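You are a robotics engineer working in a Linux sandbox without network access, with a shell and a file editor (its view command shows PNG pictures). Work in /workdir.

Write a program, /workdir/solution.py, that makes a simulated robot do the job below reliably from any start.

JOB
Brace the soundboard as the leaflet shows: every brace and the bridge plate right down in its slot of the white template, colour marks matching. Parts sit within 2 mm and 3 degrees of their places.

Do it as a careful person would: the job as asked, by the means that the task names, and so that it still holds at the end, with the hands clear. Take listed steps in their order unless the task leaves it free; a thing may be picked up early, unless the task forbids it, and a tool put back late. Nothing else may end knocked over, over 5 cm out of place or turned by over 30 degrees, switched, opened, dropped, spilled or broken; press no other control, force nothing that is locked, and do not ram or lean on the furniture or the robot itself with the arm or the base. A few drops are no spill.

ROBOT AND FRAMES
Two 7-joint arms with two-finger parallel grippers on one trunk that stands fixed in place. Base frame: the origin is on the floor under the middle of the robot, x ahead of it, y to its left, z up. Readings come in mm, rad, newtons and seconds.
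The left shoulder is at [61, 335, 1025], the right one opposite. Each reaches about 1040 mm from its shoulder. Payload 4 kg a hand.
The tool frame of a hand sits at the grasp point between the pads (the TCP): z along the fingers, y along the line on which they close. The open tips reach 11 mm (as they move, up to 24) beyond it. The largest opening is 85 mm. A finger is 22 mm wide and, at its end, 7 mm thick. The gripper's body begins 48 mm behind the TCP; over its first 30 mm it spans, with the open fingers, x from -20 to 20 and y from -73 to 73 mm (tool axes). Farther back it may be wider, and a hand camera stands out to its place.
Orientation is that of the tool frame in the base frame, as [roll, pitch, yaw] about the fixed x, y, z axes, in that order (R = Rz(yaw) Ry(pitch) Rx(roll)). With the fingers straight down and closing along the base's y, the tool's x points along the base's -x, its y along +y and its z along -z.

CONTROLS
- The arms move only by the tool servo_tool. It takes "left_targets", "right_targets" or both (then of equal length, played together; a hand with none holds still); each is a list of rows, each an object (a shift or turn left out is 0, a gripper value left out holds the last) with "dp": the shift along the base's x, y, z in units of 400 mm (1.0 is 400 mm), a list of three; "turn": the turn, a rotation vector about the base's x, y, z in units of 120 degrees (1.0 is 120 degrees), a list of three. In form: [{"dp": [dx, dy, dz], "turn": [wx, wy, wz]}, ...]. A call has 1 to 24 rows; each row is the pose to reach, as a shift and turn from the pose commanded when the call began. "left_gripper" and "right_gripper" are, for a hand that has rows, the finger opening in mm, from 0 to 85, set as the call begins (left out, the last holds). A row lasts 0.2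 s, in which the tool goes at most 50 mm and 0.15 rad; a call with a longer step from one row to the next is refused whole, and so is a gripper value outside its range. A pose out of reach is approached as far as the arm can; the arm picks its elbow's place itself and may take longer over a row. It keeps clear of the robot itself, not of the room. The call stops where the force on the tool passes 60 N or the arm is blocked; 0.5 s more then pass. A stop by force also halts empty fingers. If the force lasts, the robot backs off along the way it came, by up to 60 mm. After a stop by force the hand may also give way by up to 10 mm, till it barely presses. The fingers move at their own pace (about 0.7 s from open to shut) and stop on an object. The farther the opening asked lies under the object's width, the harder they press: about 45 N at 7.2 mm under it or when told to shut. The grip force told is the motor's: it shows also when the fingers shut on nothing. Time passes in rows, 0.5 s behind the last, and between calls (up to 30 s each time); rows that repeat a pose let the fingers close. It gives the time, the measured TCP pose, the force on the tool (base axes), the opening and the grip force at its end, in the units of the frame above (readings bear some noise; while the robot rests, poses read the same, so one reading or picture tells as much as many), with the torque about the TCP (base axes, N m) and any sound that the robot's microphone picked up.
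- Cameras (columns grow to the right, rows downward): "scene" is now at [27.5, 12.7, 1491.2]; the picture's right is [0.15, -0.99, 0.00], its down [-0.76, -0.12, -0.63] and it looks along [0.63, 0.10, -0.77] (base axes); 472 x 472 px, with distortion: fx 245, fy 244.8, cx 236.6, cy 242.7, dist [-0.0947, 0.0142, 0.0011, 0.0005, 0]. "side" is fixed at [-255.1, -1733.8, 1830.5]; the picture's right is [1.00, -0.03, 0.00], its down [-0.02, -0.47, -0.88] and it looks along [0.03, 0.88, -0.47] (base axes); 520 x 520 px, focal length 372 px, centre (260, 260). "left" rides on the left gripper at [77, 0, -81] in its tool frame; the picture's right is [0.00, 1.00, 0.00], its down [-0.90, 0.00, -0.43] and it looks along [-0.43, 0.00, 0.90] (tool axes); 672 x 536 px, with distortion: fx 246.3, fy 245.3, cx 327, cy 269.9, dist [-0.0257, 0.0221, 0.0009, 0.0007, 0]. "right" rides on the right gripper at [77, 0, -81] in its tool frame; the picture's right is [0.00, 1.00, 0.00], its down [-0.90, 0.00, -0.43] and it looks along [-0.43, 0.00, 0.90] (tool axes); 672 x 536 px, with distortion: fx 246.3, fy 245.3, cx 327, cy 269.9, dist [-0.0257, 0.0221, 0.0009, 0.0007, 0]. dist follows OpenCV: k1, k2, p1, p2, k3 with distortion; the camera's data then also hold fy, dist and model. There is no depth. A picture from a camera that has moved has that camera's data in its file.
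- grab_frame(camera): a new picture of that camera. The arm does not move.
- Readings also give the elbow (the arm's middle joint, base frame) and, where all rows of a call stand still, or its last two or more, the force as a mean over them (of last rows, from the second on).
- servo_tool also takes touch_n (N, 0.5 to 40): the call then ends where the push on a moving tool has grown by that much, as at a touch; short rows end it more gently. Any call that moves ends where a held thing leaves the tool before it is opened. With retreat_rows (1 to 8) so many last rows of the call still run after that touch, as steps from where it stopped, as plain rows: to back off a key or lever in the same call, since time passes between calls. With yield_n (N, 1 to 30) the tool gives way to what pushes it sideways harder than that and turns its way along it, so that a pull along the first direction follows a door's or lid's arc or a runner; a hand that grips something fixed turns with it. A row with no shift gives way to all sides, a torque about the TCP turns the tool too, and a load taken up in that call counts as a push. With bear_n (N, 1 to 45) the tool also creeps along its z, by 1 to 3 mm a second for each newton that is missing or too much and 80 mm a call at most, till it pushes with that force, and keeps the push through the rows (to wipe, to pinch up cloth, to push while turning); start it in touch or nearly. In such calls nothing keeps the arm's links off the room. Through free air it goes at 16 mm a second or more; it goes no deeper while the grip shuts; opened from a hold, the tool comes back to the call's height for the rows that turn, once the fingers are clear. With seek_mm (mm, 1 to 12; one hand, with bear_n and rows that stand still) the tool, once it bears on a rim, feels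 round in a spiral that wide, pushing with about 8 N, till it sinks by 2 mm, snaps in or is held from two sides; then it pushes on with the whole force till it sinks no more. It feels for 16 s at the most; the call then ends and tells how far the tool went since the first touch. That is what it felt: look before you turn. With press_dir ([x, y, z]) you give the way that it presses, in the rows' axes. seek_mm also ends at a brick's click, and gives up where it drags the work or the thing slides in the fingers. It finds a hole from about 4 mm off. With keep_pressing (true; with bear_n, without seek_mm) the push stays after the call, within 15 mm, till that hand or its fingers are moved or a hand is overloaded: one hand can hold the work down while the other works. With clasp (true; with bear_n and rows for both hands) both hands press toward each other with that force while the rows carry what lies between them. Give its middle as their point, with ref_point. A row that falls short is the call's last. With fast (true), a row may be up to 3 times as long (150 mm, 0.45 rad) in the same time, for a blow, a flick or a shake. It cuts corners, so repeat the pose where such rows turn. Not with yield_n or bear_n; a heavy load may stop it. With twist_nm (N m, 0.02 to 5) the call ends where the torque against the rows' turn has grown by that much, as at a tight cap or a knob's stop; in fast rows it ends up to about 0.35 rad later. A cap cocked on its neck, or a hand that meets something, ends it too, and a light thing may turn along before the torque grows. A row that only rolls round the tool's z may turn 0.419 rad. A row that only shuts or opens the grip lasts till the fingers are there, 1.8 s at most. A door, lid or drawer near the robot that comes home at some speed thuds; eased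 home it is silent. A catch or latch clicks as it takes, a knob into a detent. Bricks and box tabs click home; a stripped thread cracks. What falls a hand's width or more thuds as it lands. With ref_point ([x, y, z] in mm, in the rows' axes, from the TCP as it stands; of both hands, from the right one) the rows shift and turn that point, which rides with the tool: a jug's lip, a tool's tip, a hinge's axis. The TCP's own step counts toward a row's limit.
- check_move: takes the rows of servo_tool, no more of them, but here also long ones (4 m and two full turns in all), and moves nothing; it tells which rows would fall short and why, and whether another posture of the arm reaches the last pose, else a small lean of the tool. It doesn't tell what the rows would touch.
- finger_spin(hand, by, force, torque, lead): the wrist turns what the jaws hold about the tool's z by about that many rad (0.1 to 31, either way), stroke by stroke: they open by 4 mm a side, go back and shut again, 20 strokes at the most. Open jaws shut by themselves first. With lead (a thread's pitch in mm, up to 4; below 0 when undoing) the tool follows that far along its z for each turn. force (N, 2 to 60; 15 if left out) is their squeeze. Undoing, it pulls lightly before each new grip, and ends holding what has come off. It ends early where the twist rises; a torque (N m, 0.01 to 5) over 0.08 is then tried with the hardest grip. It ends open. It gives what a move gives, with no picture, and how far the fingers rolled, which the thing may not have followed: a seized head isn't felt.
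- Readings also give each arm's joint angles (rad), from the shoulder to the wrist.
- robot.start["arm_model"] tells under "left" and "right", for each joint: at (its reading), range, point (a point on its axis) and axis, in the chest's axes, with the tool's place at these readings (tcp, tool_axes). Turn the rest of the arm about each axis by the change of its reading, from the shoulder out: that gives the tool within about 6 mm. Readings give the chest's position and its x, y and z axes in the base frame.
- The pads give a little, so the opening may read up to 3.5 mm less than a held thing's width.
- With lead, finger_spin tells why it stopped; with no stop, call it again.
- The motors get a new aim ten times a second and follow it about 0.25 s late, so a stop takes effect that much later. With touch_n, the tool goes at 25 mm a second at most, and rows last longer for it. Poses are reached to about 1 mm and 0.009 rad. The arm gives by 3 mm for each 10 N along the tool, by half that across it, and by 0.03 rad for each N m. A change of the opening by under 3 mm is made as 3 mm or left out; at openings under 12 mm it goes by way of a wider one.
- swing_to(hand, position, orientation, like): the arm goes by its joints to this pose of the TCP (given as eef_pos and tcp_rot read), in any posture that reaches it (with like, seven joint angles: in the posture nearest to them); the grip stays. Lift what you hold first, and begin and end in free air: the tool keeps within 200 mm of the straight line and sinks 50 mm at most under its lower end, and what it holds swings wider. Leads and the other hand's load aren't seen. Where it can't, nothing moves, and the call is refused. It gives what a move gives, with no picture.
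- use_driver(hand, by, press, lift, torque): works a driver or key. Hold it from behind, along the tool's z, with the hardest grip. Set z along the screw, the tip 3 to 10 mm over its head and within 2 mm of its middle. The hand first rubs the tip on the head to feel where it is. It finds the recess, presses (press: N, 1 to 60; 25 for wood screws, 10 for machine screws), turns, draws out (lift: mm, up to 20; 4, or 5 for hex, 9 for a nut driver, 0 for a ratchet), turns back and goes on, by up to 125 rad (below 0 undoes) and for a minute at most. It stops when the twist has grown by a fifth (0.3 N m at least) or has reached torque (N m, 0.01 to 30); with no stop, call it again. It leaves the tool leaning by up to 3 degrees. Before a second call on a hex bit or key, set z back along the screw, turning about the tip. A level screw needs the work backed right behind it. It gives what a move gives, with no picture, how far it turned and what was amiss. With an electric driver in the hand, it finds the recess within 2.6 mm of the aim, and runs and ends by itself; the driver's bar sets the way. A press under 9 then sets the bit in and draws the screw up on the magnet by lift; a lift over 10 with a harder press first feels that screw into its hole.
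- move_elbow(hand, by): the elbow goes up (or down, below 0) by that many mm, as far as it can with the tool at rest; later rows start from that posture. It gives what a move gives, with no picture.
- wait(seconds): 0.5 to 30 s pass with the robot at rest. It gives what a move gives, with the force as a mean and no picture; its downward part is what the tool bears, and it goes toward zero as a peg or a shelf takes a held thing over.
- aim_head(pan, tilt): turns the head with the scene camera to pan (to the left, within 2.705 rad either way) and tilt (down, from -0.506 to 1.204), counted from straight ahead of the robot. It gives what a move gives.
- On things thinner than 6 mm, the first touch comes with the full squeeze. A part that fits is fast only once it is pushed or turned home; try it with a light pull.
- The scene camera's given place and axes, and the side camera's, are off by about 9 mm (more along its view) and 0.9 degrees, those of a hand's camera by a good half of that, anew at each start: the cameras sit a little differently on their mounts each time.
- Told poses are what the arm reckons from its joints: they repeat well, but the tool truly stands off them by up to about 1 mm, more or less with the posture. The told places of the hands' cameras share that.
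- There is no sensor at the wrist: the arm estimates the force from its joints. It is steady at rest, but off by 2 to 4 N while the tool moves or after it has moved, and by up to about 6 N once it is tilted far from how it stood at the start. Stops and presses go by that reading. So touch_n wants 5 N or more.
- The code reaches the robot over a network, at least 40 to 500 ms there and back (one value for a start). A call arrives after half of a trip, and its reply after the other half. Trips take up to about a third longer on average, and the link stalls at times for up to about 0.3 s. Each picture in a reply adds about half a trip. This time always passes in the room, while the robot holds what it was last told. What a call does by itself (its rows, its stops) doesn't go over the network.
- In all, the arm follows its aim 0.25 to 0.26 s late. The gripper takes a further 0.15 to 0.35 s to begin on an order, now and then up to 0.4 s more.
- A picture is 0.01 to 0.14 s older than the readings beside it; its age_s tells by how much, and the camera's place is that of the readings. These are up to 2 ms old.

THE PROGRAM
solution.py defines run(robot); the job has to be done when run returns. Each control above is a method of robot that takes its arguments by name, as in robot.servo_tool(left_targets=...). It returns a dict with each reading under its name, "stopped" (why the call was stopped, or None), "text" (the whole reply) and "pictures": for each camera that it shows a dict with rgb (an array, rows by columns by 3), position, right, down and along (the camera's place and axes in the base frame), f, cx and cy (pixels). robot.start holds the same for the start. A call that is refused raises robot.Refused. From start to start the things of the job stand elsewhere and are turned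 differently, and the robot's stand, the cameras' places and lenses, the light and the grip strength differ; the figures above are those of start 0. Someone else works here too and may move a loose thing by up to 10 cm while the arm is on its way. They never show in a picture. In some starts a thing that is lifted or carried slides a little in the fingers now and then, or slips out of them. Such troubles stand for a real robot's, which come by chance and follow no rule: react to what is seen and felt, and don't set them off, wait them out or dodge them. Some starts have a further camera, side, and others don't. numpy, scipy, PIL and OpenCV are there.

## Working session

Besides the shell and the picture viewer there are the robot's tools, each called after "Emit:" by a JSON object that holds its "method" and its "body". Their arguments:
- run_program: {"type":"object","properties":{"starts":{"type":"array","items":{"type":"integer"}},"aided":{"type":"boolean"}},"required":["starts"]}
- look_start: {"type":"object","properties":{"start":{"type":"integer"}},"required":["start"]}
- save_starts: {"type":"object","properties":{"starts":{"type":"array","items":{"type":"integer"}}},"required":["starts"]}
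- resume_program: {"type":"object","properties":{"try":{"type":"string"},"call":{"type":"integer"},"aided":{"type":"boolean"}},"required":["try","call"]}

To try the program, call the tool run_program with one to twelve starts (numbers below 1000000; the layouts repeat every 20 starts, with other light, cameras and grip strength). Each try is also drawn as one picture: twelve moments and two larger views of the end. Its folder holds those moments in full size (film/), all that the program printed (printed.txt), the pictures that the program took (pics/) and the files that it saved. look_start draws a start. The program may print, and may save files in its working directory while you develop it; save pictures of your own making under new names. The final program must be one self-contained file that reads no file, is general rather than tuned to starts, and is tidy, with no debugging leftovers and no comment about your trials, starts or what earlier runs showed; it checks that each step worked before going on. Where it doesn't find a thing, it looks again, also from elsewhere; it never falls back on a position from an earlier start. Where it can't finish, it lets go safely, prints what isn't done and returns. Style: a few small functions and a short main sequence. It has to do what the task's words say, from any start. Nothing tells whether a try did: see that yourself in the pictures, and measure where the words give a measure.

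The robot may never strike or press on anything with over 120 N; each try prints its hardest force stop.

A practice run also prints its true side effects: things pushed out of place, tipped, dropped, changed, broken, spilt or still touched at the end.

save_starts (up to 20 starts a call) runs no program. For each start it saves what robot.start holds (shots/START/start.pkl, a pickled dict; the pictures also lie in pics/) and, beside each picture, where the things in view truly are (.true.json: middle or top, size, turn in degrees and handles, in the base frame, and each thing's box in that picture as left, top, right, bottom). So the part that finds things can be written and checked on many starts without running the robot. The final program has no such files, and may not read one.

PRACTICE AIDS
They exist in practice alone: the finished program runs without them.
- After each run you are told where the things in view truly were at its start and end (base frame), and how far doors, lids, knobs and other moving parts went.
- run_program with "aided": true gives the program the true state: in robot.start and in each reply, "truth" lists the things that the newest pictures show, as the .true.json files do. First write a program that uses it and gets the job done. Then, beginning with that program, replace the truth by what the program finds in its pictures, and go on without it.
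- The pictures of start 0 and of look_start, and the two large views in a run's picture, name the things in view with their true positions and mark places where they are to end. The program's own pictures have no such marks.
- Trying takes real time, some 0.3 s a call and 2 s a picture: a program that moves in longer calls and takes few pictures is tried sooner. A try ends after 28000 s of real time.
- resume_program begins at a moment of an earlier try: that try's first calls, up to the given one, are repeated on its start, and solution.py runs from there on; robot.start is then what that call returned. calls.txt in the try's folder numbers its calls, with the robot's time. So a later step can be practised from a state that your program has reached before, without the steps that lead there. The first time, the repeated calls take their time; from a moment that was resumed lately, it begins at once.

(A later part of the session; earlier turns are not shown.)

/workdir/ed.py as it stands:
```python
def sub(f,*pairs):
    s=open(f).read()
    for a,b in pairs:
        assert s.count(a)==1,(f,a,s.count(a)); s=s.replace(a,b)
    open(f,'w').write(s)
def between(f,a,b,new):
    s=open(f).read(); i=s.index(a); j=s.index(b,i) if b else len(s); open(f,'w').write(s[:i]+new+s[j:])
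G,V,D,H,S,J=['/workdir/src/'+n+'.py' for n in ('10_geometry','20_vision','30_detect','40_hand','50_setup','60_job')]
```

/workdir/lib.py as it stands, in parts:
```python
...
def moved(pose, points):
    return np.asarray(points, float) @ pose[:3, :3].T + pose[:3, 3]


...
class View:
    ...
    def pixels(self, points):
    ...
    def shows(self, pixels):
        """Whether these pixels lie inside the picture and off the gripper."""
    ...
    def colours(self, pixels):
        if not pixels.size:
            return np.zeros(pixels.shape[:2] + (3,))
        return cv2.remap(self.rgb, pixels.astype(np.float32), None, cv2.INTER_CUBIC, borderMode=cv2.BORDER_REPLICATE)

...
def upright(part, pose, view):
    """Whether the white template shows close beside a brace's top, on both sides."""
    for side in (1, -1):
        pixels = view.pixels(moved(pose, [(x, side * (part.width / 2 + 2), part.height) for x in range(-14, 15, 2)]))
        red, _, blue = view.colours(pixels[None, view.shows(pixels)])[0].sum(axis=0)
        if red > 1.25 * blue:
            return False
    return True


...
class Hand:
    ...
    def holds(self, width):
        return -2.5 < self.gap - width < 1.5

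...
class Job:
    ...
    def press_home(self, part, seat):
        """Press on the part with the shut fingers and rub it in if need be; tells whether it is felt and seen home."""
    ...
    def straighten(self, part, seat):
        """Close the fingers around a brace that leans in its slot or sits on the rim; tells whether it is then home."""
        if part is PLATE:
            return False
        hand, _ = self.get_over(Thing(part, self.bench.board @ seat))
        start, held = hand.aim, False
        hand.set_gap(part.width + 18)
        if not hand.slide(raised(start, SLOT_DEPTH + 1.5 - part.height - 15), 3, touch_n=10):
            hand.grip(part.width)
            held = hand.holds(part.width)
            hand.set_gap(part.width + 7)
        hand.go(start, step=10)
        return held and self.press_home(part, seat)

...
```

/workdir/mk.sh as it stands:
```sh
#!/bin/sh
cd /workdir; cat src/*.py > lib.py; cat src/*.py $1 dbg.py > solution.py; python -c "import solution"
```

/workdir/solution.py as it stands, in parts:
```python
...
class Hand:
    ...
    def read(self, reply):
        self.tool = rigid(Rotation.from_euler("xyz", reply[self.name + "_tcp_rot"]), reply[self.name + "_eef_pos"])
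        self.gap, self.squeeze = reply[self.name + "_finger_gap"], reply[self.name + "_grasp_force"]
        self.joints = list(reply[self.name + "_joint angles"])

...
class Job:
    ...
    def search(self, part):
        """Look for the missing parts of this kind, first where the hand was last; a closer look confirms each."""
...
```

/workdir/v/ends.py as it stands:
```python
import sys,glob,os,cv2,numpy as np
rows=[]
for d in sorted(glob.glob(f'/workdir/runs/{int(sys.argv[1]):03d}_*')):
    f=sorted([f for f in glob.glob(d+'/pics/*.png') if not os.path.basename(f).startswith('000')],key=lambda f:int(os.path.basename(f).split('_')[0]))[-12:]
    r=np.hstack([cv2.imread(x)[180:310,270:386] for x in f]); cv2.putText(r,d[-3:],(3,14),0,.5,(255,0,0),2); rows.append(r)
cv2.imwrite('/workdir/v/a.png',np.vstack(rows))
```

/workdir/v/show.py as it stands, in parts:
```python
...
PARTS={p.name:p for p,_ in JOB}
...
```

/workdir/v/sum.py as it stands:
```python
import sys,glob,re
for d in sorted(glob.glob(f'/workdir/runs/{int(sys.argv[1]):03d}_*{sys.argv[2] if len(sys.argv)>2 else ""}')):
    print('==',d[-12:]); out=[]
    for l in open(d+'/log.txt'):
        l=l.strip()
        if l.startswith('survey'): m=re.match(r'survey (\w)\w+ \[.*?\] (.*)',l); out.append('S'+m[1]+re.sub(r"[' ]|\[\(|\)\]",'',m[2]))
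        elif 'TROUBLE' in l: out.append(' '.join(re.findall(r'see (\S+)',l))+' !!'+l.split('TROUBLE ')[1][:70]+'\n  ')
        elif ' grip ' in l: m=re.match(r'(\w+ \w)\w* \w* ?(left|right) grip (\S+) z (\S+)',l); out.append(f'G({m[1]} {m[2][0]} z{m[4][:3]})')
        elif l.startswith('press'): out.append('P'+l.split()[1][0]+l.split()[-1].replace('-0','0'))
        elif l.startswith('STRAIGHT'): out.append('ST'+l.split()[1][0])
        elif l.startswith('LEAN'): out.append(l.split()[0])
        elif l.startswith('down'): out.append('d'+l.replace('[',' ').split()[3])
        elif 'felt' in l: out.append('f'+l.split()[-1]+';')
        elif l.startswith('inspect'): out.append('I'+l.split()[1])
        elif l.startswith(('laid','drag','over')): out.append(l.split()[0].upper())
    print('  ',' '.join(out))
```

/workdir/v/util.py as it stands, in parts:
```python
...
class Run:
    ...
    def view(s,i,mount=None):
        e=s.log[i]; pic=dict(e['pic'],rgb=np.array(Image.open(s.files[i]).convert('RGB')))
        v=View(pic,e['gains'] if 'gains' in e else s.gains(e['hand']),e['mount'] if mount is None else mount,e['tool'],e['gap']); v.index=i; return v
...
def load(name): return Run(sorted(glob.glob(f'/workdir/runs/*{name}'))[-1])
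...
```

Emit:
{"method": "run_program", "body": {"starts": [255,243,247,253,258,266]}}

```text
start 255: the program ran to its end; ended at 1003 s after 630 calls; force stops 0; side effects: none; picture: runs/039_start255/film.png
truly, at the start (base frame, mm): red-marked cross brace middle [560.0, 246.0, 747.0], turned 9.0 degrees; blue-marked cross brace middle [510.0, -276.0, 747.0], turned 1.0 degrees; thick upper brace middle [467.0, -329.0, 748.0], turned 0.0 degrees; long tone bar middle [325.0, 317.0, 747.0], turned -88.0 degrees; short tone bar middle [452.0, 383.0, 747.0], turned -69.0 degrees; short brace middle [529.0, 309.0, 745.0], turned -20.0 degrees; short brace middle [603.0, 364.0, 745.0], turned -6.0 degrees; short brace middle [596.0, 452.0, 745.0], turned 31.0 degrees; short brace middle [381.0, -363.0, 745.0], turned -14.0 degrees; short brace middle [358.0, -432.0, 745.0], turned -2.0 degrees; short brace middle [479.0, -394.0, 745.0], turned 12.0 degrees; rosewood bridge plate middle [614.0, -365.0, 759.0], turned -9.0 degrees; spruce soundboard middle [502.0, -9.0, 754.0], turned -90.0 degrees; leaflet middle [827.0, -99.0, 873.0], turned -98.0 degrees; bridge plate rest middle [614.0, -365.0, 748.0], turned -99.0 degrees
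truly, at the end (base frame, mm): red-marked cross brace middle [481.0, 2.0, 770.0], turned -43.0 degrees; blue-marked cross brace middle [524.0, 3.0, 770.0], turned -137.0 degrees; thick upper brace middle [502.0, -158.0, 771.0], turned 180.0 degrees; long tone bar middle [517.0, 93.0, 769.0], turned -164.0 degrees; short tone bar middle [474.0, 127.0, 769.0], turned 24.0 degrees; short brace middle [609.0, 29.0, 768.0], turned -47.0 degrees; short brace middle [430.0, -5.0, 769.0], turned -133.0 degrees; short brace middle [395.0, 29.0, 768.0], turned -133.0 degrees; short brace middle [573.0, -5.0, 768.0], turned -46.0 degrees; short brace middle [552.0, -121.0, 768.0], turned 67.0 degrees; short brace middle [453.0, -121.0, 768.0], turned -68.0 degrees; rosewood bridge plate middle [502.0, 36.0, 764.0], turned -90.0 degrees; wing nut middle [507.0, 622.0, 759.0], turned -48.0 degrees; wing nut middle [507.0, 680.0, 759.0], turned -70.0 degrees; wing nut middle [552.0, 622.0, 759.0], turned -48.0 degrees; wing nut middle [552.0, 680.0, 759.0], turned -70.0 degrees

start 243: the program ran to its end; ended at 1082 s after 768 calls; force stops 0; side effects: none; picture: runs/039_start243/film.png
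truly, at the start (base frame, mm): red-marked cross brace middle [411.0, 359.0, 747.0], turned 3.0 degrees; blue-marked cross brace middle [429.0, -166.0, 747.0], turned -4.0 degrees; thick upper brace middle [424.0, -222.0, 748.0], turned -8.0 degrees; long tone bar middle [661.0, 476.0, 747.0], turned -161.0 degrees; short tone bar middle [336.0, 460.0, 747.0], turned 111.0 degrees; short brace middle [631.0, 330.0, 745.0], turned -1.0 degrees; short brace middle [413.0, 472.0, 745.0], turned -28.0 degrees; short brace middle [594.0, 408.0, 745.0], turned -26.0 degrees; short brace middle [422.0, -319.0, 745.0], turned 2.0 degrees; short brace middle [323.0, -301.0, 745.0], turned 141.0 degrees; short brace middle [523.0, -303.0, 745.0], turned 6.0 degrees; rosewood bridge plate middle [691.0, -257.0, 759.0], turned 36.0 degrees; spruce soundboard middle [452.0, 91.0, 754.0], turned -90.0 degrees; wing nut middle [457.0, 722.0, 759.0], turned -48.0 degrees; wing nut middle [502.0, 722.0, 759.0], turned -48.0 degrees; brass locating pin middle [550.0, 752.0, 766.0], turned -90.0 degrees
truly, at the end (base frame, mm): red-marked cross brace middle [430.0, 102.0, 770.0], turned -43.0 degrees; blue-marked cross brace middle [474.0, 102.0, 770.0], turned -137.0 degrees; thick upper brace middle [452.0, -58.0, 771.0], turned 0.0 degrees; long tone bar middle [467.0, 193.0, 769.0], turned -164.0 degrees; short tone bar middle [425.0, 227.0, 769.0], turned -157.0 degrees; short brace middle [345.0, 129.0, 768.0], turned -132.0 degrees; short brace middle [559.0, 129.0, 768.0], turned 133.0 degrees; short brace middle [381.0, 95.0, 768.0], turned -133.0 degrees; short brace middle [523.0, 94.0, 768.0], turned -47.0 degrees; short brace middle [501.0, -21.0, 768.0], turned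 -113.0 degrees; short brace middle [402.0, -21.0, 768.0], turned -67.0 degrees; rosewood bridge plate middle [452.0, 136.0, 764.0], turned -90.0 degrees; blue fret eraser middle [547.0, -630.0, 752.0], turned -97.0 degrees; wing nut middle [457.0, 722.0, 759.0], turned -48.0 degrees; wing nut middle [502.0, 722.0, 759.0], turned -48.0 degrees; brass slide middle [567.0, -715.0, 769.0], turned -90.0 degrees

start 247: the program ran to its end; ended at 1024 s after 709 calls; force stops 0; side effects: none; picture: runs/039_start247/film.png
truly, at the start (base frame, mm): red-marked cross brace middle [569.0, 243.0, 747.0], turned 4.0 degrees; blue-marked cross brace middle [612.0, -254.0, 747.0], turned 3.0 degrees; thick upper brace middle [462.0, -313.0, 748.0], turned 2.0 degrees; long tone bar middle [511.0, 390.0, 747.0], turned 168.0 degrees; short tone bar middle [515.0, 330.0, 747.0], turned 161.0 degrees; short brace middle [623.0, 289.0, 745.0], turned 24.0 degrees; short brace middle [738.0, 350.0, 745.0], turned 15.0 degrees; short brace middle [674.0, 342.0, 745.0], turned -78.0 degrees; short brace middle [507.0, -356.0, 745.0], turned -12.0 degrees; short brace middle [398.0, -358.0, 745.0], turned -51.0 degrees; short brace middle [671.0, -377.0, 745.0], turned 1.0 degrees; rosewood bridge plate middle [770.0, -368.0, 759.0], turned -7.0 degrees; spruce soundboard middle [552.0, -9.0, 754.0], turned -90.0 degrees; wing nut middle [557.0, 622.0, 759.0], turned -48.0 degrees; wing nut middle [602.0, 622.0, 759.0], turned -48.0 degrees; leaflet middle [849.0, 106.0, 873.0], turned -85.0 degrees
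truly, at the end (base frame, mm): red-marked cross brace middle [530.0, 3.0, 770.0], turned -43.0 degrees; blue-marked cross brace middle [574.0, 3.0, 770.0], turned -137.0 degrees; thick upper brace middle [552.0, -158.0, 771.0], turned 0.0 degrees; long tone bar middle [566.0, 93.0, 769.0], turned 16.0 degrees; short tone bar middle [524.0, 127.0, 769.0], turned -156.0 degrees; short brace middle [481.0, -5.0, 768.0], turned -133.0 degrees; short brace middle [503.0, -120.0, 768.0], turned -67.0 degrees; short brace middle [445.0, 29.0, 768.0], turned -134.0 degrees; short brace middle [622.0, -5.0, 768.0], turned 133.0 degrees; short brace middle [602.0, -120.0, 768.0], turned 67.0 degrees; short brace middle [659.0, 29.0, 768.0], turned -46.0 degrees; rosewood bridge plate middle [552.0, 36.0, 764.0], turned -90.0 degrees; wing nut middle [557.0, 622.0, 759.0], turned -48.0 degrees; wing nut middle [557.0, 680.0, 759.0], turned -70.0 degrees; wing nut middle [602.0, 622.0, 759.0], turned -48.0 degrees; wing nut middle [602.0, 680.0, 759.0], turned -70.0 degrees
Trouble: the red cross brace is no longer where it was seen.
Trouble: the thick upper brace is not right down in its slot.

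start 253: the program ran to its end; ended at 896 s after 650 calls; force stops 0; side effects: none; picture: runs/039_start253/film.png
truly, at the start (base frame, mm): red-marked cross brace middle [376.0, 410.0, 747.0], turned 1.0 degrees; blue-marked cross brace middle [394.0, -114.0, 747.0], turned 2.0 degrees; thick upper brace middle [350.0, -160.0, 748.0], turned -8.0 degrees; long tone bar middle [323.0, 472.0, 747.0], turned 2.0 degrees; short tone bar middle [284.0, 543.0, 747.0], turned 162.0 degrees; short brace middle [579.0, 428.0, 745.0], turned -33.0 degrees; short brace middle [490.0, 530.0, 745.0], turned 32.0 degrees; short brace middle [398.0, 571.0, 745.0], turned 103.0 degrees; short brace middle [309.0, -235.0, 745.0], turned -26.0 degrees; short brace middle [245.0, -258.0, 745.0], turned 4.0 degrees; short brace middle [450.0, -227.0, 745.0], turned 20.0 degrees; rosewood bridge plate middle [538.0, -248.0, 759.0], turned -3.0 degrees; spruce soundboard middle [402.0, 141.0, 754.0], turned -90.0 degrees; wing nut middle [452.0, 772.0, 759.0], turned -48.0 degrees; wing nut middle [407.0, 772.0, 759.0], turned -48.0 degrees; brass locating pin middle [500.0, 802.0, 766.0], turned -90.0 degrees
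truly, at the end (base frame, mm): red-marked cross brace middle [380.0, 152.0, 770.0], turned -43.0 degrees; blue-marked cross brace middle [424.0, 152.0, 770.0], turned -137.0 degrees; thick upper brace middle [402.0, -8.0, 771.0], turned -180.0 degrees; long tone bar middle [416.0, 242.0, 769.0], turned 16.0 degrees; short tone bar middle [374.0, 277.0, 769.0], turned 24.0 degrees; short brace middle [331.0, 145.0, 768.0], turned -133.0 degrees; short brace middle [472.0, 145.0, 768.0], turned -47.0 degrees; short brace middle [508.0, 179.0, 768.0], turned -47.0 degrees; short brace middle [451.0, 29.0, 768.0], turned -112.0 degrees; short brace middle [295.0, 178.0, 768.0], turned -133.0 degrees; short brace middle [352.0, 29.0, 768.0], turned -67.0 degrees; rosewood bridge plate middle [402.0, 186.0, 764.0], turned -90.0 degrees; blue fret eraser middle [497.0, -580.0, 752.0], turned -97.0 degrees; brass slide middle [517.0, -665.0, 769.0], turned -90.0 degrees; red pick tin middle [597.0, -595.0, 751.0], turned -82.0 degrees; wing nut middle [407.0, 772.0, 759.0], turned -48.0 degrees
Trouble: the blue cross brace is no longer where it was seen.

start 258: the program ran to its end; ended at 939 s after 608 calls; force stops 0; side effects: none; picture: runs/039_start258/film.png
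truly, at the start (base frame, mm): red-marked cross brace middle [508.0, 235.0, 747.0], turned 3.0 degrees; blue-marked cross brace middle [558.0, -258.0, 747.0], turned -6.0 degrees; thick upper brace middle [533.0, -319.0, 748.0], turned 4.0 degrees; long tone bar middle [738.0, 348.0, 747.0], turned 67.0 degrees; short tone bar middle [533.0, 452.0, 747.0], turned -100.0 degrees; short brace middle [571.0, 328.0, 745.0], turned 21.0 degrees; short brace middle [652.0, 336.0, 745.0], turned 34.0 degrees; short brace middle [514.0, 293.0, 745.0], turned 9.0 degrees; short brace middle [474.0, -412.0, 745.0], turned -18.0 degrees; short brace middle [408.0, -424.0, 745.0], turned 97.0 degrees; short brace middle [591.0, -427.0, 745.0], turned -29.0 degrees; rosewood bridge plate middle [708.0, -377.0, 759.0], turned -14.0 degrees; spruce soundboard middle [552.0, -9.0, 754.0], turned -90.0 degrees; wing nut middle [557.0, 622.0, 759.0], turned -48.0 degrees; wing nut middle [602.0, 622.0, 759.0], turned -48.0 degrees; leaflet middle [890.0, -5.0, 873.0], turned -102.0 degrees
truly, at the end (base frame, mm): red-marked cross brace middle [530.0, 2.0, 770.0], turned -43.0 degrees; blue-marked cross brace middle [574.0, 2.0, 770.0], turned -137.0 degrees; thick upper brace middle [551.0, -158.0, 771.0], turned -180.0 degrees; long tone bar middle [567.0, 92.0, 769.0], turned 16.0 degrees; short tone bar middle [524.0, 127.0, 769.0], turned 24.0 degrees; short brace middle [622.0, -5.0, 768.0], turned 133.0 degrees; short brace middle [445.0, 29.0, 768.0], turned -133.0 degrees; short brace middle [659.0, 29.0, 768.0], turned -47.0 degrees; short brace middle [503.0, -120.0, 768.0], turned -67.0 degrees; short brace middle [601.0, -121.0, 768.0], turned -113.0 degrees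; short brace middle [481.0, -6.0, 768.0], turned -133.0 degrees; rosewood bridge plate middle [551.0, 36.0, 764.0], turned -90.0 degrees; wing nut middle [557.0, 622.0, 759.0], turned -48.0 degrees; wing nut middle [557.0, 680.0, 759.0], turned -70.0 degrees; wing nut middle [602.0, 622.0, 759.0], turned -48.0 degrees; wing nut middle [602.0, 680.0, 759.0], turned -70.0 degrees

start 266: the program ran to its end; ended at 1017 s after 696 calls; force stops 0; side effects: none; picture: runs/039_start266/film.png
truly, at the start (base frame, mm): red-marked cross brace middle [583.0, 300.0, 747.0], turned 6.0 degrees; blue-marked cross brace middle [592.0, -198.0, 747.0], turned 4.0 degrees; thick upper brace middle [536.0, -282.0, 748.0], turned 2.0 degrees; long tone bar middle [527.0, 402.0, 747.0], turned -177.0 degrees; short tone bar middle [591.0, 491.0, 747.0], turned -123.0 degrees; short brace middle [671.0, 348.0, 745.0], turned -1.0 degrees; short brace middle [820.0, 377.0, 745.0], turned 41.0 degrees; short brace middle [731.0, 429.0, 745.0], turned -138.0 degrees; short brace middle [511.0, -349.0, 745.0], turned -37.0 degrees; short brace middle [470.0, -391.0, 745.0], turned -10.0 degrees; short brace middle [606.0, -366.0, 745.0], turned 19.0 degrees; rosewood bridge plate middle [714.0, -308.0, 759.0], turned 30.0 degrees; spruce soundboard middle [602.0, 41.0, 754.0], turned -90.0 degrees
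truly, at the end (base frame, mm): red-marked cross brace middle [580.0, 53.0, 770.0], turned -43.0 degrees; blue-marked cross brace middle [624.0, 53.0, 770.0], turned -137.0 degrees; thick upper brace middle [603.0, -108.0, 771.0], turned 0.0 degrees; long tone bar middle [617.0, 142.0, 769.0], turned -164.0 degrees; short tone bar middle [574.0, 177.0, 769.0], turned -156.0 degrees; short brace middle [495.0, 80.0, 768.0], turned -133.0 degrees; short brace middle [530.0, 45.0, 768.0], turned 47.0 degrees; short brace middle [553.0, -71.0, 768.0], turned 113.0 degrees; short brace middle [651.0, -70.0, 768.0], turned -112.0 degrees; short brace middle [673.0, 46.0, 768.0], turned -47.0 degrees; rosewood bridge plate middle [603.0, 87.0, 764.0], turned -90.0 degrees; wing nut middle [607.0, 672.0, 759.0], turned -48.0 degrees; wing nut middle [607.0, 730.0, 759.0], turned -70.0 degrees; wing nut middle [652.0, 672.0, 759.0], turned -48.0 degrees; wing nut middle [652.0, 730.0, 759.0], turned -70.0 degrees; wing nut middle [607.0, 788.0, 759.0], turned -55.0 degrees
Trouble: the thick upper brace is no longer where it was seen.
Trouble: the right arm stopped: stopped in row 6 (right hand): the held thing left the tool; the commanded pose is now the measured one.
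```

```bash
cd /workdir && python v/sum.py 39 && python v/ends.py 39
```

```text
== 039_start243
   Sr6 Sl6 G(bridge p r z757) Pr0 f-0.57; G(red c l z740) d1.63 Pl0 f-0.86; G(blue c r z740) d6.7 d1.69 Pr0 f-0.43; G(thick u r z740) d2.2 Pr0 f0.36; G(long t l z740) d0.94 Pl0 f-1.15; G(short t l z740) d1.39 Pl0 f-0.91; LEAN LEANS Pl0 Pl0 f-1.00; STT G(short b l z740) d1.36 Pl0 f-0.91; G(short b r z740) d1.78 Pr0 f-0.13; LEAN LEANS Pr0 Pr0 f-0.22; STT G(short b r z740) d1.58 Pr0 f-0.73; G(short b r z740) d2.97 Pr0 f-0.14; G(short b l z740) d1.99 Pl0 f-0.60; G(short b l z740) d1.11 Pl0 f-0.76; LEAN LEANS Pl0 STF I6 Slshortb~,558,129,769 Slshortb~,558,129,769 G(short b l z767) OVER LAID G(short b r z740) d1.34 Pr0 f-0.58; INone
== 039_start247
   Sr6 Sl6 G(bridge p r z757) Pr0 f0.07; 1.00 0.48 !!the red cross brace is no longer where it was seen
   Slredcro,512,215,740 Slredcro,512,215,742 G(red c l z741) d1.81 Pl0 f-0.37; G(blue c r z740) d5.09 d1.89 Pr0 f-0.40; G(thick u r z740) d2.02 Pr0 f0.70; LEAN LEANS Pr0 Pr0 f0.28; LEAN LEANS STF  !!the thick upper brace is not right down in its slot
   Srthicku~,551,-157,760 Srthicku,552,-157,761 DRAG Pr0 f0.50; G(long t l z740) d1.32 Pl0 f-0.51; G(short t l z740) d1.63 Pl0 f-0.97; G(short b r z739) d1.92 Pr0 f-0.13; G(short b r z740) d1.45 Pr0 f-0.55; G(short b r z740) d2.46 Pr0 f-0.65; G(short b l z740) d1.91 Pl0 f-0.94; G(short b l z740) d2.3 Pl0 f-0.56; G(short b l z740) d2.37 Pl0 f-0.10; LEAN LEANS Pl0 Pl0 f-0.18; STT INone
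== 039_start253
   Sr6 Sl6 G(bridge p r z757) Pl0 f-0.45; G(red c l z740) d1.96 Pl0 f-0.60; 0.88 0.42 !!the blue cross brace is no longer where it was seen
   Srbluecr,469,-81,742 Srbluecr,469,-81,742 G(blue c l z740) d-0.14 Pl0 f-0.67; G(thick u r z740) d2.03 Pr0 f0.45; LEAN LEANS Pr0 Pr0 f0.45; LEAN STT G(long t l z740) d1.06 Pl0 f-1.18; G(short t l z740) d0.98 Pl0 f-0.79; G(short b l z740) d1.46 Pl0 f-0.92; G(short b l z740) d1.59 Pl0 f-1.15; G(short b r z740) d2.3 Pr0 f-0.37; G(short b r z740) d1.63 Pr0 f-0.21; G(short b l z740) d1.05 Pl0 f-0.73; G(short b l z740) d1.71 Pl0 f-0.72; LEAN INone
== 039_start255
   Sr6 Sl6 G(bridge p r z757) Pr0 f-0.39; G(red c l z740) d4.07 d0.87 Pl0 f-0.70; G(blue c r z740) d1.48 Pr0 f-0.55; G(thick u r z740) d2.41 Pr0 f0.18; LEAN LEANS Pr0 Pr0 f0.25; STT G(long t l z740) d0.68 Pl0 f-0.76; G(short t l z740) d1.11 Pl0 f-0.73; G(short b l z740) d1.95 Pl0 f-0.73; G(short b r z740) d2.02 Pr0 f0.10; LEAN LEANS Pr0 Pr0 f-0.28; STT G(short b r z740) d1.74 Pr0 f-0.75; G(short b r z740) d1.98 Pr0 f-0.50; G(short b l z740) d0.57 Pl0 f-0.58; G(short b l z740) d1.63 Pl0 f-0.68; LEAN INone
== 039_start258
   Sr6 Sl6 G(bridge p r z757) Pr0 f-0.43; G(red c l z740) d1.77 Pl0 f-1.00; G(blue c r z740) d1.48 Pr0 f-0.61; G(thick u r z740) d2.05 Pr0 f0.09; LEAN G(long t l z740) d2.27 Pl0 f-0.80; G(short t l z740) d1.7 Pl0 f-0.86; G(short b l z740) d1.27 Pl0 f-1.07; G(short b l z740) d0.32 Pl0 f-0.93; G(short b r z740) d2.56 Pr0 f-0.48; G(short b r z740) d1.28 Pr0 f-0.48; G(short b r z740) d1.37 Pr0 f-0.59; G(short b l z740) d1.35 Pl0 f-0.83; LEAN LEANS Pl0 Pl0 f-0.73; STT LEAN INone
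== 039_start266
   Sr6 Sl6 G(bridge p r z757) Pr0 f-0.33; G(red c l z740) d0.64 Pl0 f-0.60; G(blue c r z739) d4.89 d2.49 Pr0 f-0.58; 1.00 0.50 !!the thick upper brace is no longer where it was seen
   Srthicku,526,-218,741 Srthicku,526,-218,742 G(thick u r z741) d1.59 Pr0 f0.24; G(long t l z740) d1.01 Pl0 f-1.02; LEAN G(short t l z740) d0.9 Pl0 f-1.04; G(short b l z740) d1.75 Pl0 f-0.66; LEAN LEANS Pl0 Pl0 f-0.73; STT G(short b r z740) d2.54 Pr0 f-0.60; G(short b r z740)  !!the right arm stopped: stopped in row 6 (right hand): the held thing l
   Srshortb,520,-302,740 Srshortb,520,-302,741 G(short b r z740) d1.65 Pr0 f-0.12; G(short b r z740) d1.05 Pl0 f-0.70; G(short b l z740) d1.99 Pl0 f-0.60; G(short b l z739) d1.22 Pl0 f-0.76; LEAN LEANS Pl0 Pl0 f-0.64; STT INone
```

View /workdir/v/a.png

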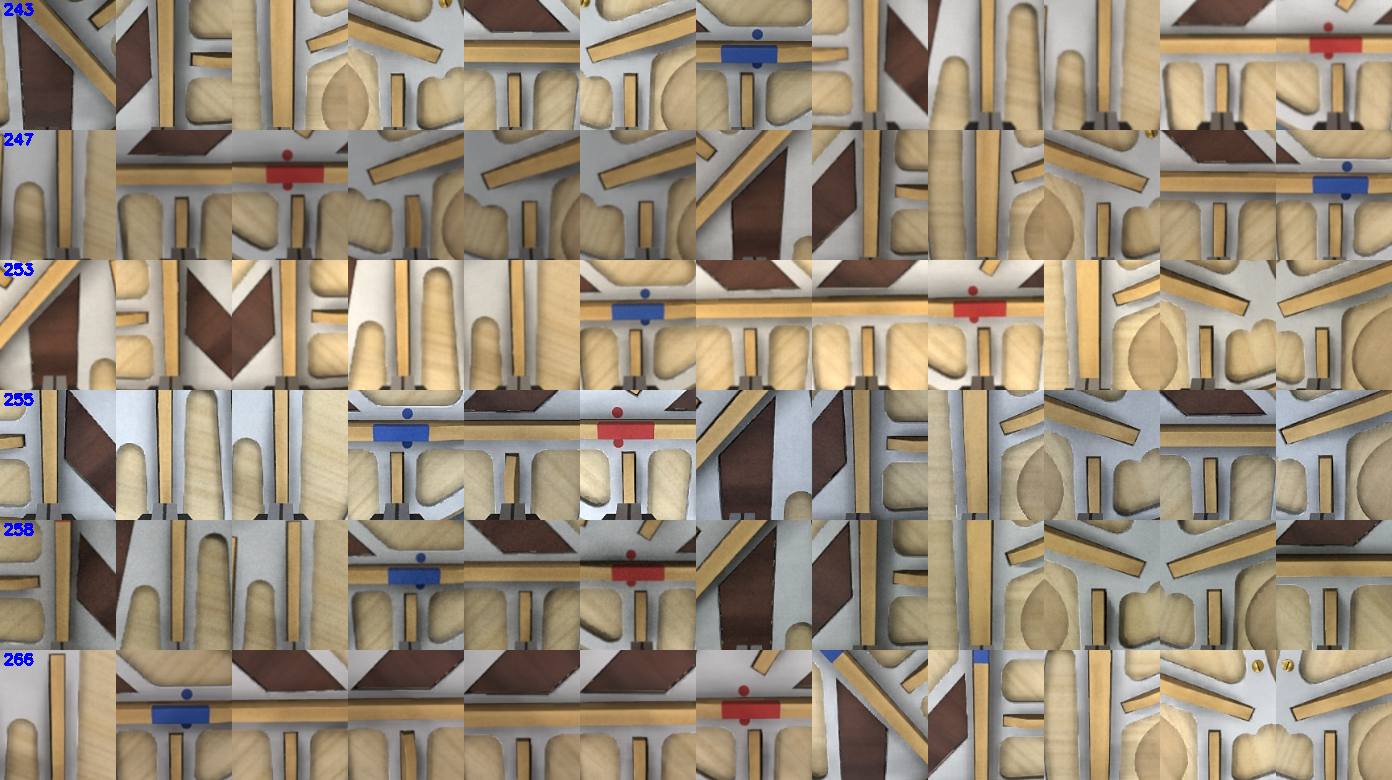

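```bash
cd /workdir && cat v/show.py | head -60
```

```text
from util import *
PARTS={p.name:p for p,_ in JOB}
def shape(name,frame):
    p=PARTS[name]
    return p if frame is None or frame[2,2]>.5 else p.lying(int(np.sign(frame[2,1])))
def overlay(r,i,s=1,crop=False):
    e=r.log[i]; n=e['notes']; v=r.view(i); im=cv2.resize(bgr(v),None,fx=s,fy=s,interpolation=cv2.INTER_CUBIC)
    if n.get('board') is not None and not crop and 'things' not in n: im=draw(v,TEMPLATE,n['board'],s,False,im)
    for name,frame,pose in n.get('things',[]): im=draw(v,shape(name,frame),pose,s,False,im)
    if 'pose' in n: im=draw(v,shape(n['part'],n.get('frame')),n['pose'],s,crop,im)
    im=np.ascontiguousarray(im); cv2.putText(im,str(i%len(r.log)),(3,14),0,.5,(255,255,255),1); return im
if __name__=='__main__':
    r=load(sys.argv[1]); a=sys.argv[2:]
    if not a: print(' '.join(f"{i}:{e['tags'][0][:4]}{'/'+e['notes']['part'][:7] if 'part' in e['notes'] else ''}" for i,e in enumerate(r.log)))
    else:
        crop=a[0]=='c'; sheet([overlay(r,int(i),2 if crop else 1,crop) for i in a[crop:]])
```

```bash
cd /workdir && cat v/util.py | head -40; cat > v/flank.py <<'EOF'
from show import *
import glob
ys=np.arange(-9,9.01,.1); rows=[]
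for d in sorted(glob.glob('/workdir/runs/03[79]_*')):
    r=load(d.split('/')[-1])
    for i,e in enumerate(r.log):
        n=e['notes']
        if e['tags'][0]=='seated' and 'pose' in n:
            p=PARTS[n['part']]; v=r.view(i); pose=n['pose']
            prof=[]
            for y in np.arange(-p.width/2-5,p.width/2+5.01,.1):
                px=v.pixels(moved(pose,[(x,y,p.height) for x in range(-14,15,2)]))
                c=v.colours(px[None,v.shows(px)])[0].sum(0); prof.append((y,c[0]/max(c[2],1)))
            y,w=np.array(prof).T
            mid=np.median(w[np.abs(y)<1.5]); th=(mid+1)/2
            ins=y[w>th]
            if len(ins): rows.append((d[-12:],i,p.name[:9],round(ins.min()+p.width/2,1),round(ins.max()-p.width/2,1),round(mid,2),e['tags'][1]))
import pickle; pickle.dump(rows,open('/workdir/v/flank.pkl','wb'))
for name in sorted({r[2] for r in rows}):
    a=np.array([(r[3],r[4]) for r in rows if r[2]==name and r[0].startswith('037')])
    print(name,len(a),'lo',np.percentile(a[:,0],[0,50,100]),'hi',np.percentile(a[:,1],[0,50,100]),'mid',np.percentile(a.mean(1),[0,5,50,95,100]).round(2))
for r in rows:
    if r[0].startswith('039') and max(-r[3],r[4])>1.1: print(r)
EOF
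cd v && python flank.py
```

```text
import sys,pickle,glob,json,os
sys.path.insert(0,'/workdir')
from lib import *
from PIL import Image
np.set_printoptions(precision=2,suppress=True,linewidth=200)
def six(p): return np.r_[p[:3,3],1000*Rotation.from_matrix(p[:3,:3]).as_rotvec()]
def rundir(n): return glob.glob(f'/workdir/runs/{n:03d}_*') if isinstance(n,int) else glob.glob(f'/workdir/runs/*{n}')[-1:]
class Run:
    def __init__(s,d):
        s.d=d; s.log=pickle.load(open(d+'/views.pkl','rb'))
        s.files=sorted([f for f in glob.glob(d+'/pics/*.png') if not os.path.basename(f).startswith('000')],key=lambda f:int(os.path.basename(f).split('_')[0]))
        if len(s.files)!=len(s.log): print('mismatch',len(s.files),len(s.log))
        s.start=int(d.split('start')[-1].split('_')[0])
    def gains(s,hand):
        if not hasattr(s,'G'): s.G={}
        if hand not in s.G:
            s.G[hand]=np.ones(3)
            if not os.environ.get('NOWB'):
                i=[k for k,e in enumerate(s.log) if e['hand']==hand and e['tags'][0]=='calibrate'][0]
                b=[e['notes']['board'] for e in s.log if 'things' in e['notes']][0]; v=s.view(i)
                s.G[hand]=white_balance(v,see_board(v,b))
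        return s.G[hand]
    def view(s,i,mount=None):
        e=s.log[i]; pic=dict(e['pic'],rgb=np.array(Image.open(s.files[i]).convert('RGB')))
        v=View(pic,e['gains'] if 'gains' in e else s.gains(e['hand']),e['mount'] if mount is None else mount,e['tool'],e['gap']); v.index=i; return v
    def list(s):
        for i,e in enumerate(s.log): print(i,os.path.basename(s.files[i]),e['tags'],e['tool'][:3,3],round(np.degrees(heading(e['tool']))),e['gap'],list(e['notes']))
def load(name): return Run(sorted(glob.glob(f'/workdir/runs/*{name}'))[-1])
def layout(s):
    T={}
    for f in glob.glob(f'/workdir/shots/{s%20}/pics/*.true.json'):
        for t in json.load(open(f))['things']: T[(t['name'],tuple(t['centre']))]=t
    return list(T.values())
def bgr(v): return np.ascontiguousarray(v.rgb.clip(0,255).astype(np.uint8)[...,::-1])
def draw(v,th,pose,s=3,crop=True,im=None):
    E=v.find_edges(th,pose,2); P,w=E.points,E.trust; q=v.pixels(moved(pose,P))
    if im is None: im=cv2.resize(bgr(v),None,fx=s,fy=s,interpolation=cv2.INTER_CUBIC)
    for a,ww in zip(q,w): cv2.circle(im,tuple(np.int32((a+.5)*s)),1,(0,255,0) if ww>.2 else (0,0,255),-1)
    if not crop or not len(q): return im
    lo=np.int32(np.maximum(q.min(0)-14,0)*s); hi=np.int32((q.max(0)+14)*s); return im[lo[1]:hi[1],lo[0]:hi[0]]
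blue cros 16 lo [-0.7 -0.2 -0.1] hi [0.3 0.5 0.7] mid [-0.2  -0.09  0.15  0.26  0.3 ]
long tone 16 lo [-0.8 -0.4 -0.1] hi [0.1 0.5 0.8] mid [-0.35 -0.2   0.02  0.27  0.35]
red cross 16 lo [-0.5  -0.15  0.1 ] hi [0.2 0.5 0.9] mid [-0.05 -0.05  0.18  0.41  0.45]
short bra 96 lo [-0.8 -0.4 -0.1] hi [0.1 0.6 1. ] mid [-0.3  -0.18  0.1   0.31  0.4 ]
short ton 16 lo [-0.9  -0.45  0.  ] hi [0.1  0.45 1.  ] mid [-0.4  -0.25 -0.05  0.28  0.5 ]
thick upp 16 lo [-0.4  -0.15  0.1 ] hi [0.3 0.6 0.8] mid [0.   0.   0.2  0.36 0.4 ]
('039_start243', 58, 'short ton', np.float64(-3.6), np.float64(0.2), np.float64(1.95), 'press_home')
('039_start243', 74, 'short bra', np.float64(-0.3), np.float64(2.1), np.float64(2.03), 'press_home')
('039_start243', 108, 'short bra', np.float64(-3.5), np.float64(0.3), np.float64(2.05), 'revisit')
('039_start247', 52, 'thick upp', np.float64(-0.1), np.float64(3.8), np.float64(2.02), 'press_home')
('039_start247', 54, 'thick upp', np.float64(-0.0), np.float64(3.6), np.float64(1.99), 'press_home')
('039_start247', 124, 'short bra', np.float64(-0.0), np.float64(2.3), np.float64(2.01), 'revisit')
('039_start253', 52, 'thick upp', np.float64(0.4), np.float64(3.7), np.float64(1.98), 'press_home')
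('039_start253', 96, 'short bra', np.float64(-0.0), np.float64(1.2), np.float64(1.9), 'press_home')
('039_start253', 122, 'short bra', np.float64(-0.2), np.float64(1.2), np.float64(1.9), 'revisit')
('039_start255', 44, 'thick upp', np.float64(0.4), np.float64(5.0), np.float64(1.9), 'press_home')
('039_start255', 74, 'short bra', np.float64(-1.8), np.float64(0.7), np.float64(1.95), 'press_home')
('039_start255', 109, 'short bra', np.float64(-1.6), np.float64(0.4), np.float64(1.77), 'revisit')
('039_start258', 100, 'short bra', np.float64(-2.1), np.float64(0.1), np.float64(1.89), 'press_home')
('039_start258', 113, 'short bra', np.float64(-0.2), np.float64(1.2), np.float64(1.96), 'revisit')
('039_start266', 73, 'short bra', np.float64(-2.0), np.float64(0.3), np.float64(1.99), 'press_home')
('039_start266', 125, 'short bra', np.float64(-0.5), np.float64(1.9), np.float64(1.92), 'revisit')
```

```bash
cd /workdir && cat > v/flank2.py <<'EOF'
from show import *
import glob
rows=[]
for d in sorted(glob.glob('/workdir/runs/03[6789]_*')):
    r=load(d.split('/')[-1])
    for i,e in enumerate(r.log):
        n=e['notes']
        if e['tags'][0]=='seated' and 'pose' in n and n['part']!='bridge plate':
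            p=PARTS[n['part']]; v=r.view(i); pose=n['pose']; out=[]
            for m in (1.4,1.6,1.8,2.0):
                o=[]
                for s in (1,-1):
                    px=v.pixels(moved(pose,[(x,s*(p.width/2+m),p.height) for x in range(-14,15,2)]))
                    c=v.colours(px[None,v.shows(px)])[0].sum(0); o.append(c[0]/max(c[2],1))
                out.append(max(o))
            rows.append((d[-12:],i,p.name[:9],np.array(out)))
for run in ('036','037'):
    a=np.array([r[3] for r in rows if r[0].startswith(run)]); print(run,len(a),np.percentile(a,[50,95,99,100],axis=0))
for r in sorted(rows,key=lambda r:r[3][1]):
    if 1.15<r[3][1]<1.7: print(r)
EOF
cd v && python flank2.py
```

```text
036 264 [[1.05 1.03 1.02 1.02]
 [1.12 1.07 1.06 1.05]
 [1.21 1.11 1.1  1.09]
 [2.21 2.18 2.14 2.12]]
037 176 [[1.05 1.03 1.02 1.01]
 [1.13 1.07 1.05 1.05]
 [1.18 1.12 1.09 1.07]
 [1.27 1.19 1.13 1.1 ]]
('038_start258', 241, 'short bra', array([1.23, 1.16, 1.11, 1.07], dtype=float32))
('039_start258', 106, 'short bra', array([1.25, 1.16, 1.1 , 1.06], dtype=float32))
('038_start253', 138, 'short ton', array([1.25, 1.17, 1.13, 1.1 ], dtype=float32))
('039_start253', 115, 'short ton', array([1.24, 1.17, 1.11, 1.08], dtype=float32))
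('038_start253', 145, 'short bra', array([1.34, 1.18, 1.1 , 1.07], dtype=float32))
('037_start264', 30, 'red cross', array([1.27, 1.19, 1.13, 1.1 ], dtype=float32))
('039_start255', 109, 'short bra', array([1.52, 1.4 , 1.31, 1.22], dtype=float32))
('038_start241', 80, 'short bra', array([1.65, 1.58, 1.47, 1.37], dtype=float32))
('039_start255', 74, 'short bra', array([1.69, 1.6 , 1.49, 1.39], dtype=float32))
('038_start241', 95, 'short bra', array([1.7 , 1.62, 1.55, 1.45], dtype=float32))
('038_start258', 125, 'short bra', array([1.7 , 1.63, 1.53, 1.44], dtype=float32))
('039_start266', 125, 'short bra', array([1.69, 1.63, 1.57, 1.45], dtype=float32))
('039_start266', 73, 'short bra', array([1.74, 1.67, 1.6 , 1.5 ], dtype=float32))
('039_start258', 100, 'short bra', array([1.78, 1.68, 1.6 , 1.52], dtype=float32))
('038_start247', 72, 'short bra', array([1.78, 1.69, 1.62, 1.51], dtype=float32))
```

```bash
cd /workdir && python - <<'EOF'
from ed import *
sub(D,('''        pixels = view.pixels(moved(pose, [(x, side * (part.width / 2 + 2), part.height) for x in range(-14, 15, 2)]))
''','''        pixels = view.pixels(moved(pose, [(x, side * (part.width / 2 + 1.7), part.height) for x in range(-14, 15, 2)]))
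'''))
sub(J,('''        start, held = hand.aim, False
''','''        start, caught = hand.aim, False
'''),('''            held = hand.holds(part.width)
''','''            caught = hand.holds(part.width)
'''),('''        return held and self.press_home(part, seat)''','''        return caught and self.press_home(part, seat)'''))
EOF
./mk.sh; awk 'length>120' lib.py; grep -n -A22 "def straighten" lib.py
```

```text
1119:    def straighten(self, part, seat):
1120-        """Close the fingers around a brace that leans in its slot or sits on the rim; tells whether it is then home."""
1121-        if part is PLATE:
1122-            return False
1123-        hand, _ = self.get_over(Thing(part, self.bench.board @ seat))
1124-        start, caught = hand.aim, False
1125-        hand.set_gap(part.width + 18)
1126-        if not hand.slide(raised(start, SLOT_DEPTH + 1.5 - part.height - 15), 3, touch_n=10):
1127-            hand.grip(part.width)
1128-            caught = hand.holds(part.width)
1129-            hand.set_gap(part.width + 7)
1130-        hand.go(start, step=10)
1131-        return caught and self.press_home(part, seat)
1132-
1133-    def secure(self, part, seat):
1134-        if not self.press_home(part, seat) and not self.straighten(part, seat):
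1135-            raise Trouble(f"the {part.name} is not right down in its slot")
1136-
1137-    def seated(self, part, seat):
1138-        """Whether the part is seen to stand straight in its slot, from close above."""
1139-        view = self.hand.look()
1140-        goal = self.sight_board(view) @ seat
1141-        return presence(part, goal, view, self.bench.board) > 0.45 and (part is PLATE or upright(part, goal, view))
```

```bash
cd /workdir && cat src/*.py > solution.py && python -c "import solution" && python -m pyflakes solution.py 2>&1 | head; ls; ls pics | head; ls old; ls v; ls shots | head -30 | tr '\n' ' '
```

```text
python3.13: No module named pyflakes
base_explore.py
dbg.py
ed.py
exp1.py
lib.py
mk.sh
old
pics
runs
sab.py
sab_lean.py
sab_plate.py
sab_wall.py
shots
solution.py
src
start0
v
x_settle.py
x_survey.py
clean_0840.py
src1
src_031
src_ctx_0523
a.png
b.png
base.py
bshare.py
bwrong.py
calls.py
cam.py
carry.py
carry2.py
col.py
ends.py
flank.pkl
flank.py
flank2.py
gmap.py
hunt.py
lastview.py
leaf_003.png
leaf_010.png
leaf_013.png
len.pkl
len.py
lens.py
lg.py
m1.pkl
m2.pkl
m3.pkl
m4.pkl
model1.py
model2.py
model3.py
model4.py
model5.py
mosaic.npy
mountR.pkl
nb.py
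outline.txt
post.py
pres.py
pres2.py
reach.py
reg.py
resurvey.py
room.py
scenes_a.png
scenes_b.png
seat.py
show.py
sum.py
t1.py
t10.py
t11.py
t12.py
t13.py
t14.py
t15.py
t16.py
t17.py
t18.py
t19.py
t2.py
t20.py
t21.py
t22.py
t23.py
t24.py
t3.py
t4.py
t5.py
t6.py
t7.py
t8.py
t9.py
thick.py
truths.py
util.py
0 1 10 11 12 13 14 140 141 142 143 144 145 146 147 148 149 15 150 151 152 153 154 155 156 157 158 159 16 160 
```

View /workdir/v/leaf_013.png

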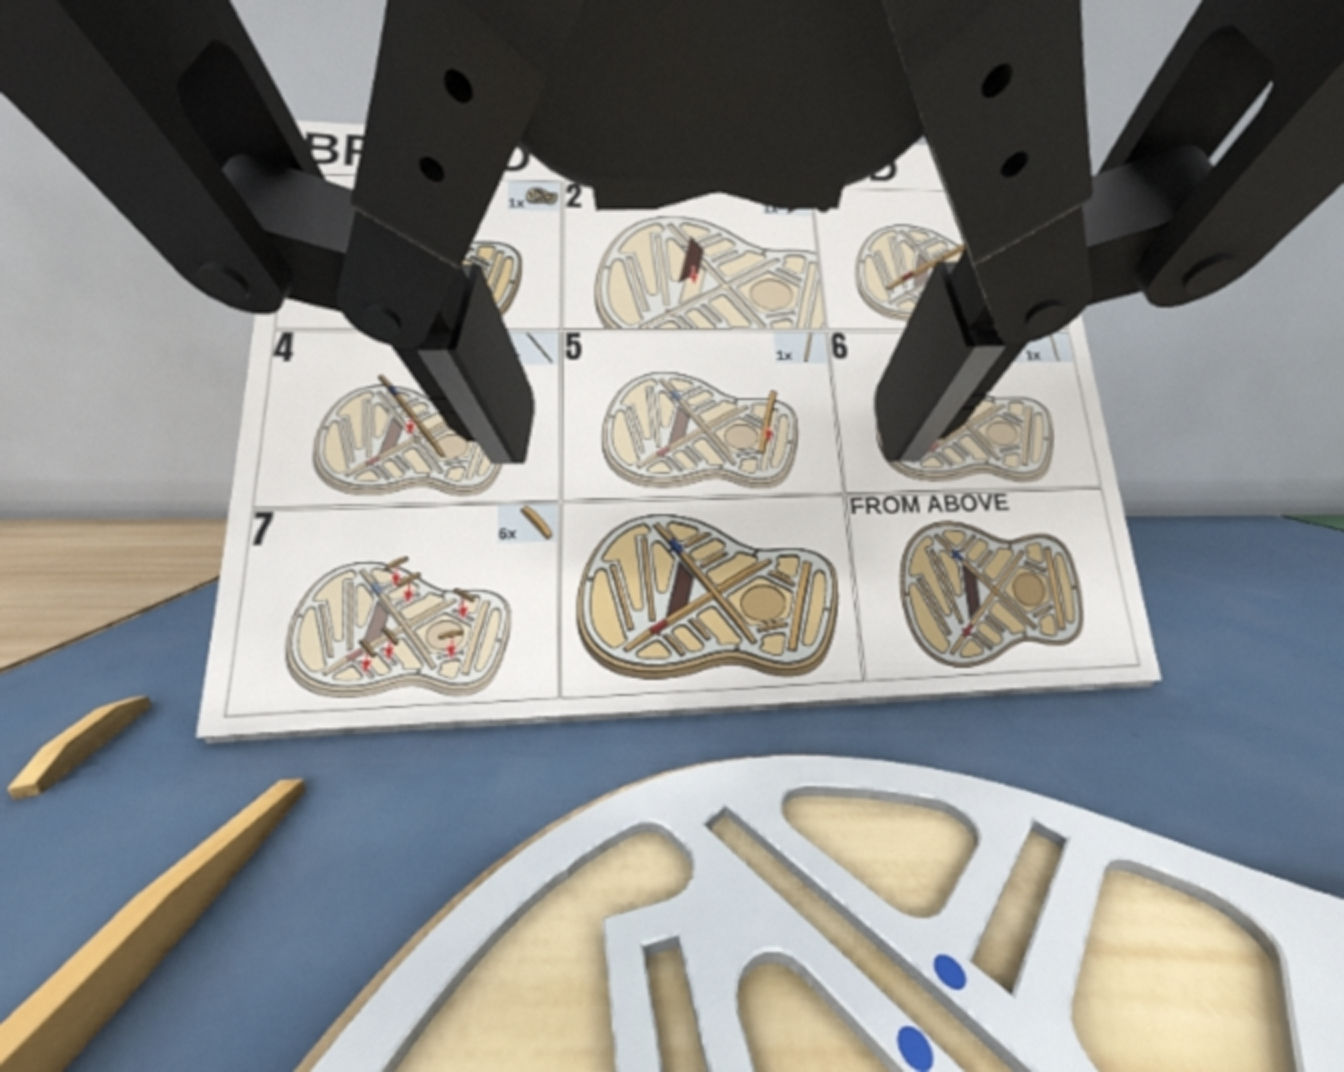

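```bash
cd /workdir && python - <<'EOF'
import ast,re
src=open('solution.py').read(); t=ast.parse(src)
names=[n.name for n in ast.walk(t) if isinstance(n,(ast.FunctionDef,ast.ClassDef))]+[x.id for n in t.body if isinstance(n,ast.Assign) for tg in n.targets for x in ast.walk(tg) if isinstance(x,ast.Name)]
print([n for n in names if len(re.findall(r'\b'+n+r'\b',src))<2])
print(sorted(((n.end_lineno-n.lineno+1,n.name) for n in ast.walk(t) if isinstance(n,ast.FunctionDef)),reverse=True)[:8])
print([l for l in src.splitlines() if re.search(r'open\(|truth|pickle|start \d|trial|debug',l)])
EOF
```

```text
['run']
[(27, 'fit'), (26, 'likeness'), (21, 'locate'), (21, 'find_edges'), (21, 'calibrate'), (20, 'strips'), (20, 'spot'), (20, 'hand_over')]
['        trial = pose @ nudge(seven)', '        return np.concatenate([((one.view.pixels(moved(trial, one.points)) - one.pixels) * one.normals).sum(1)']
```

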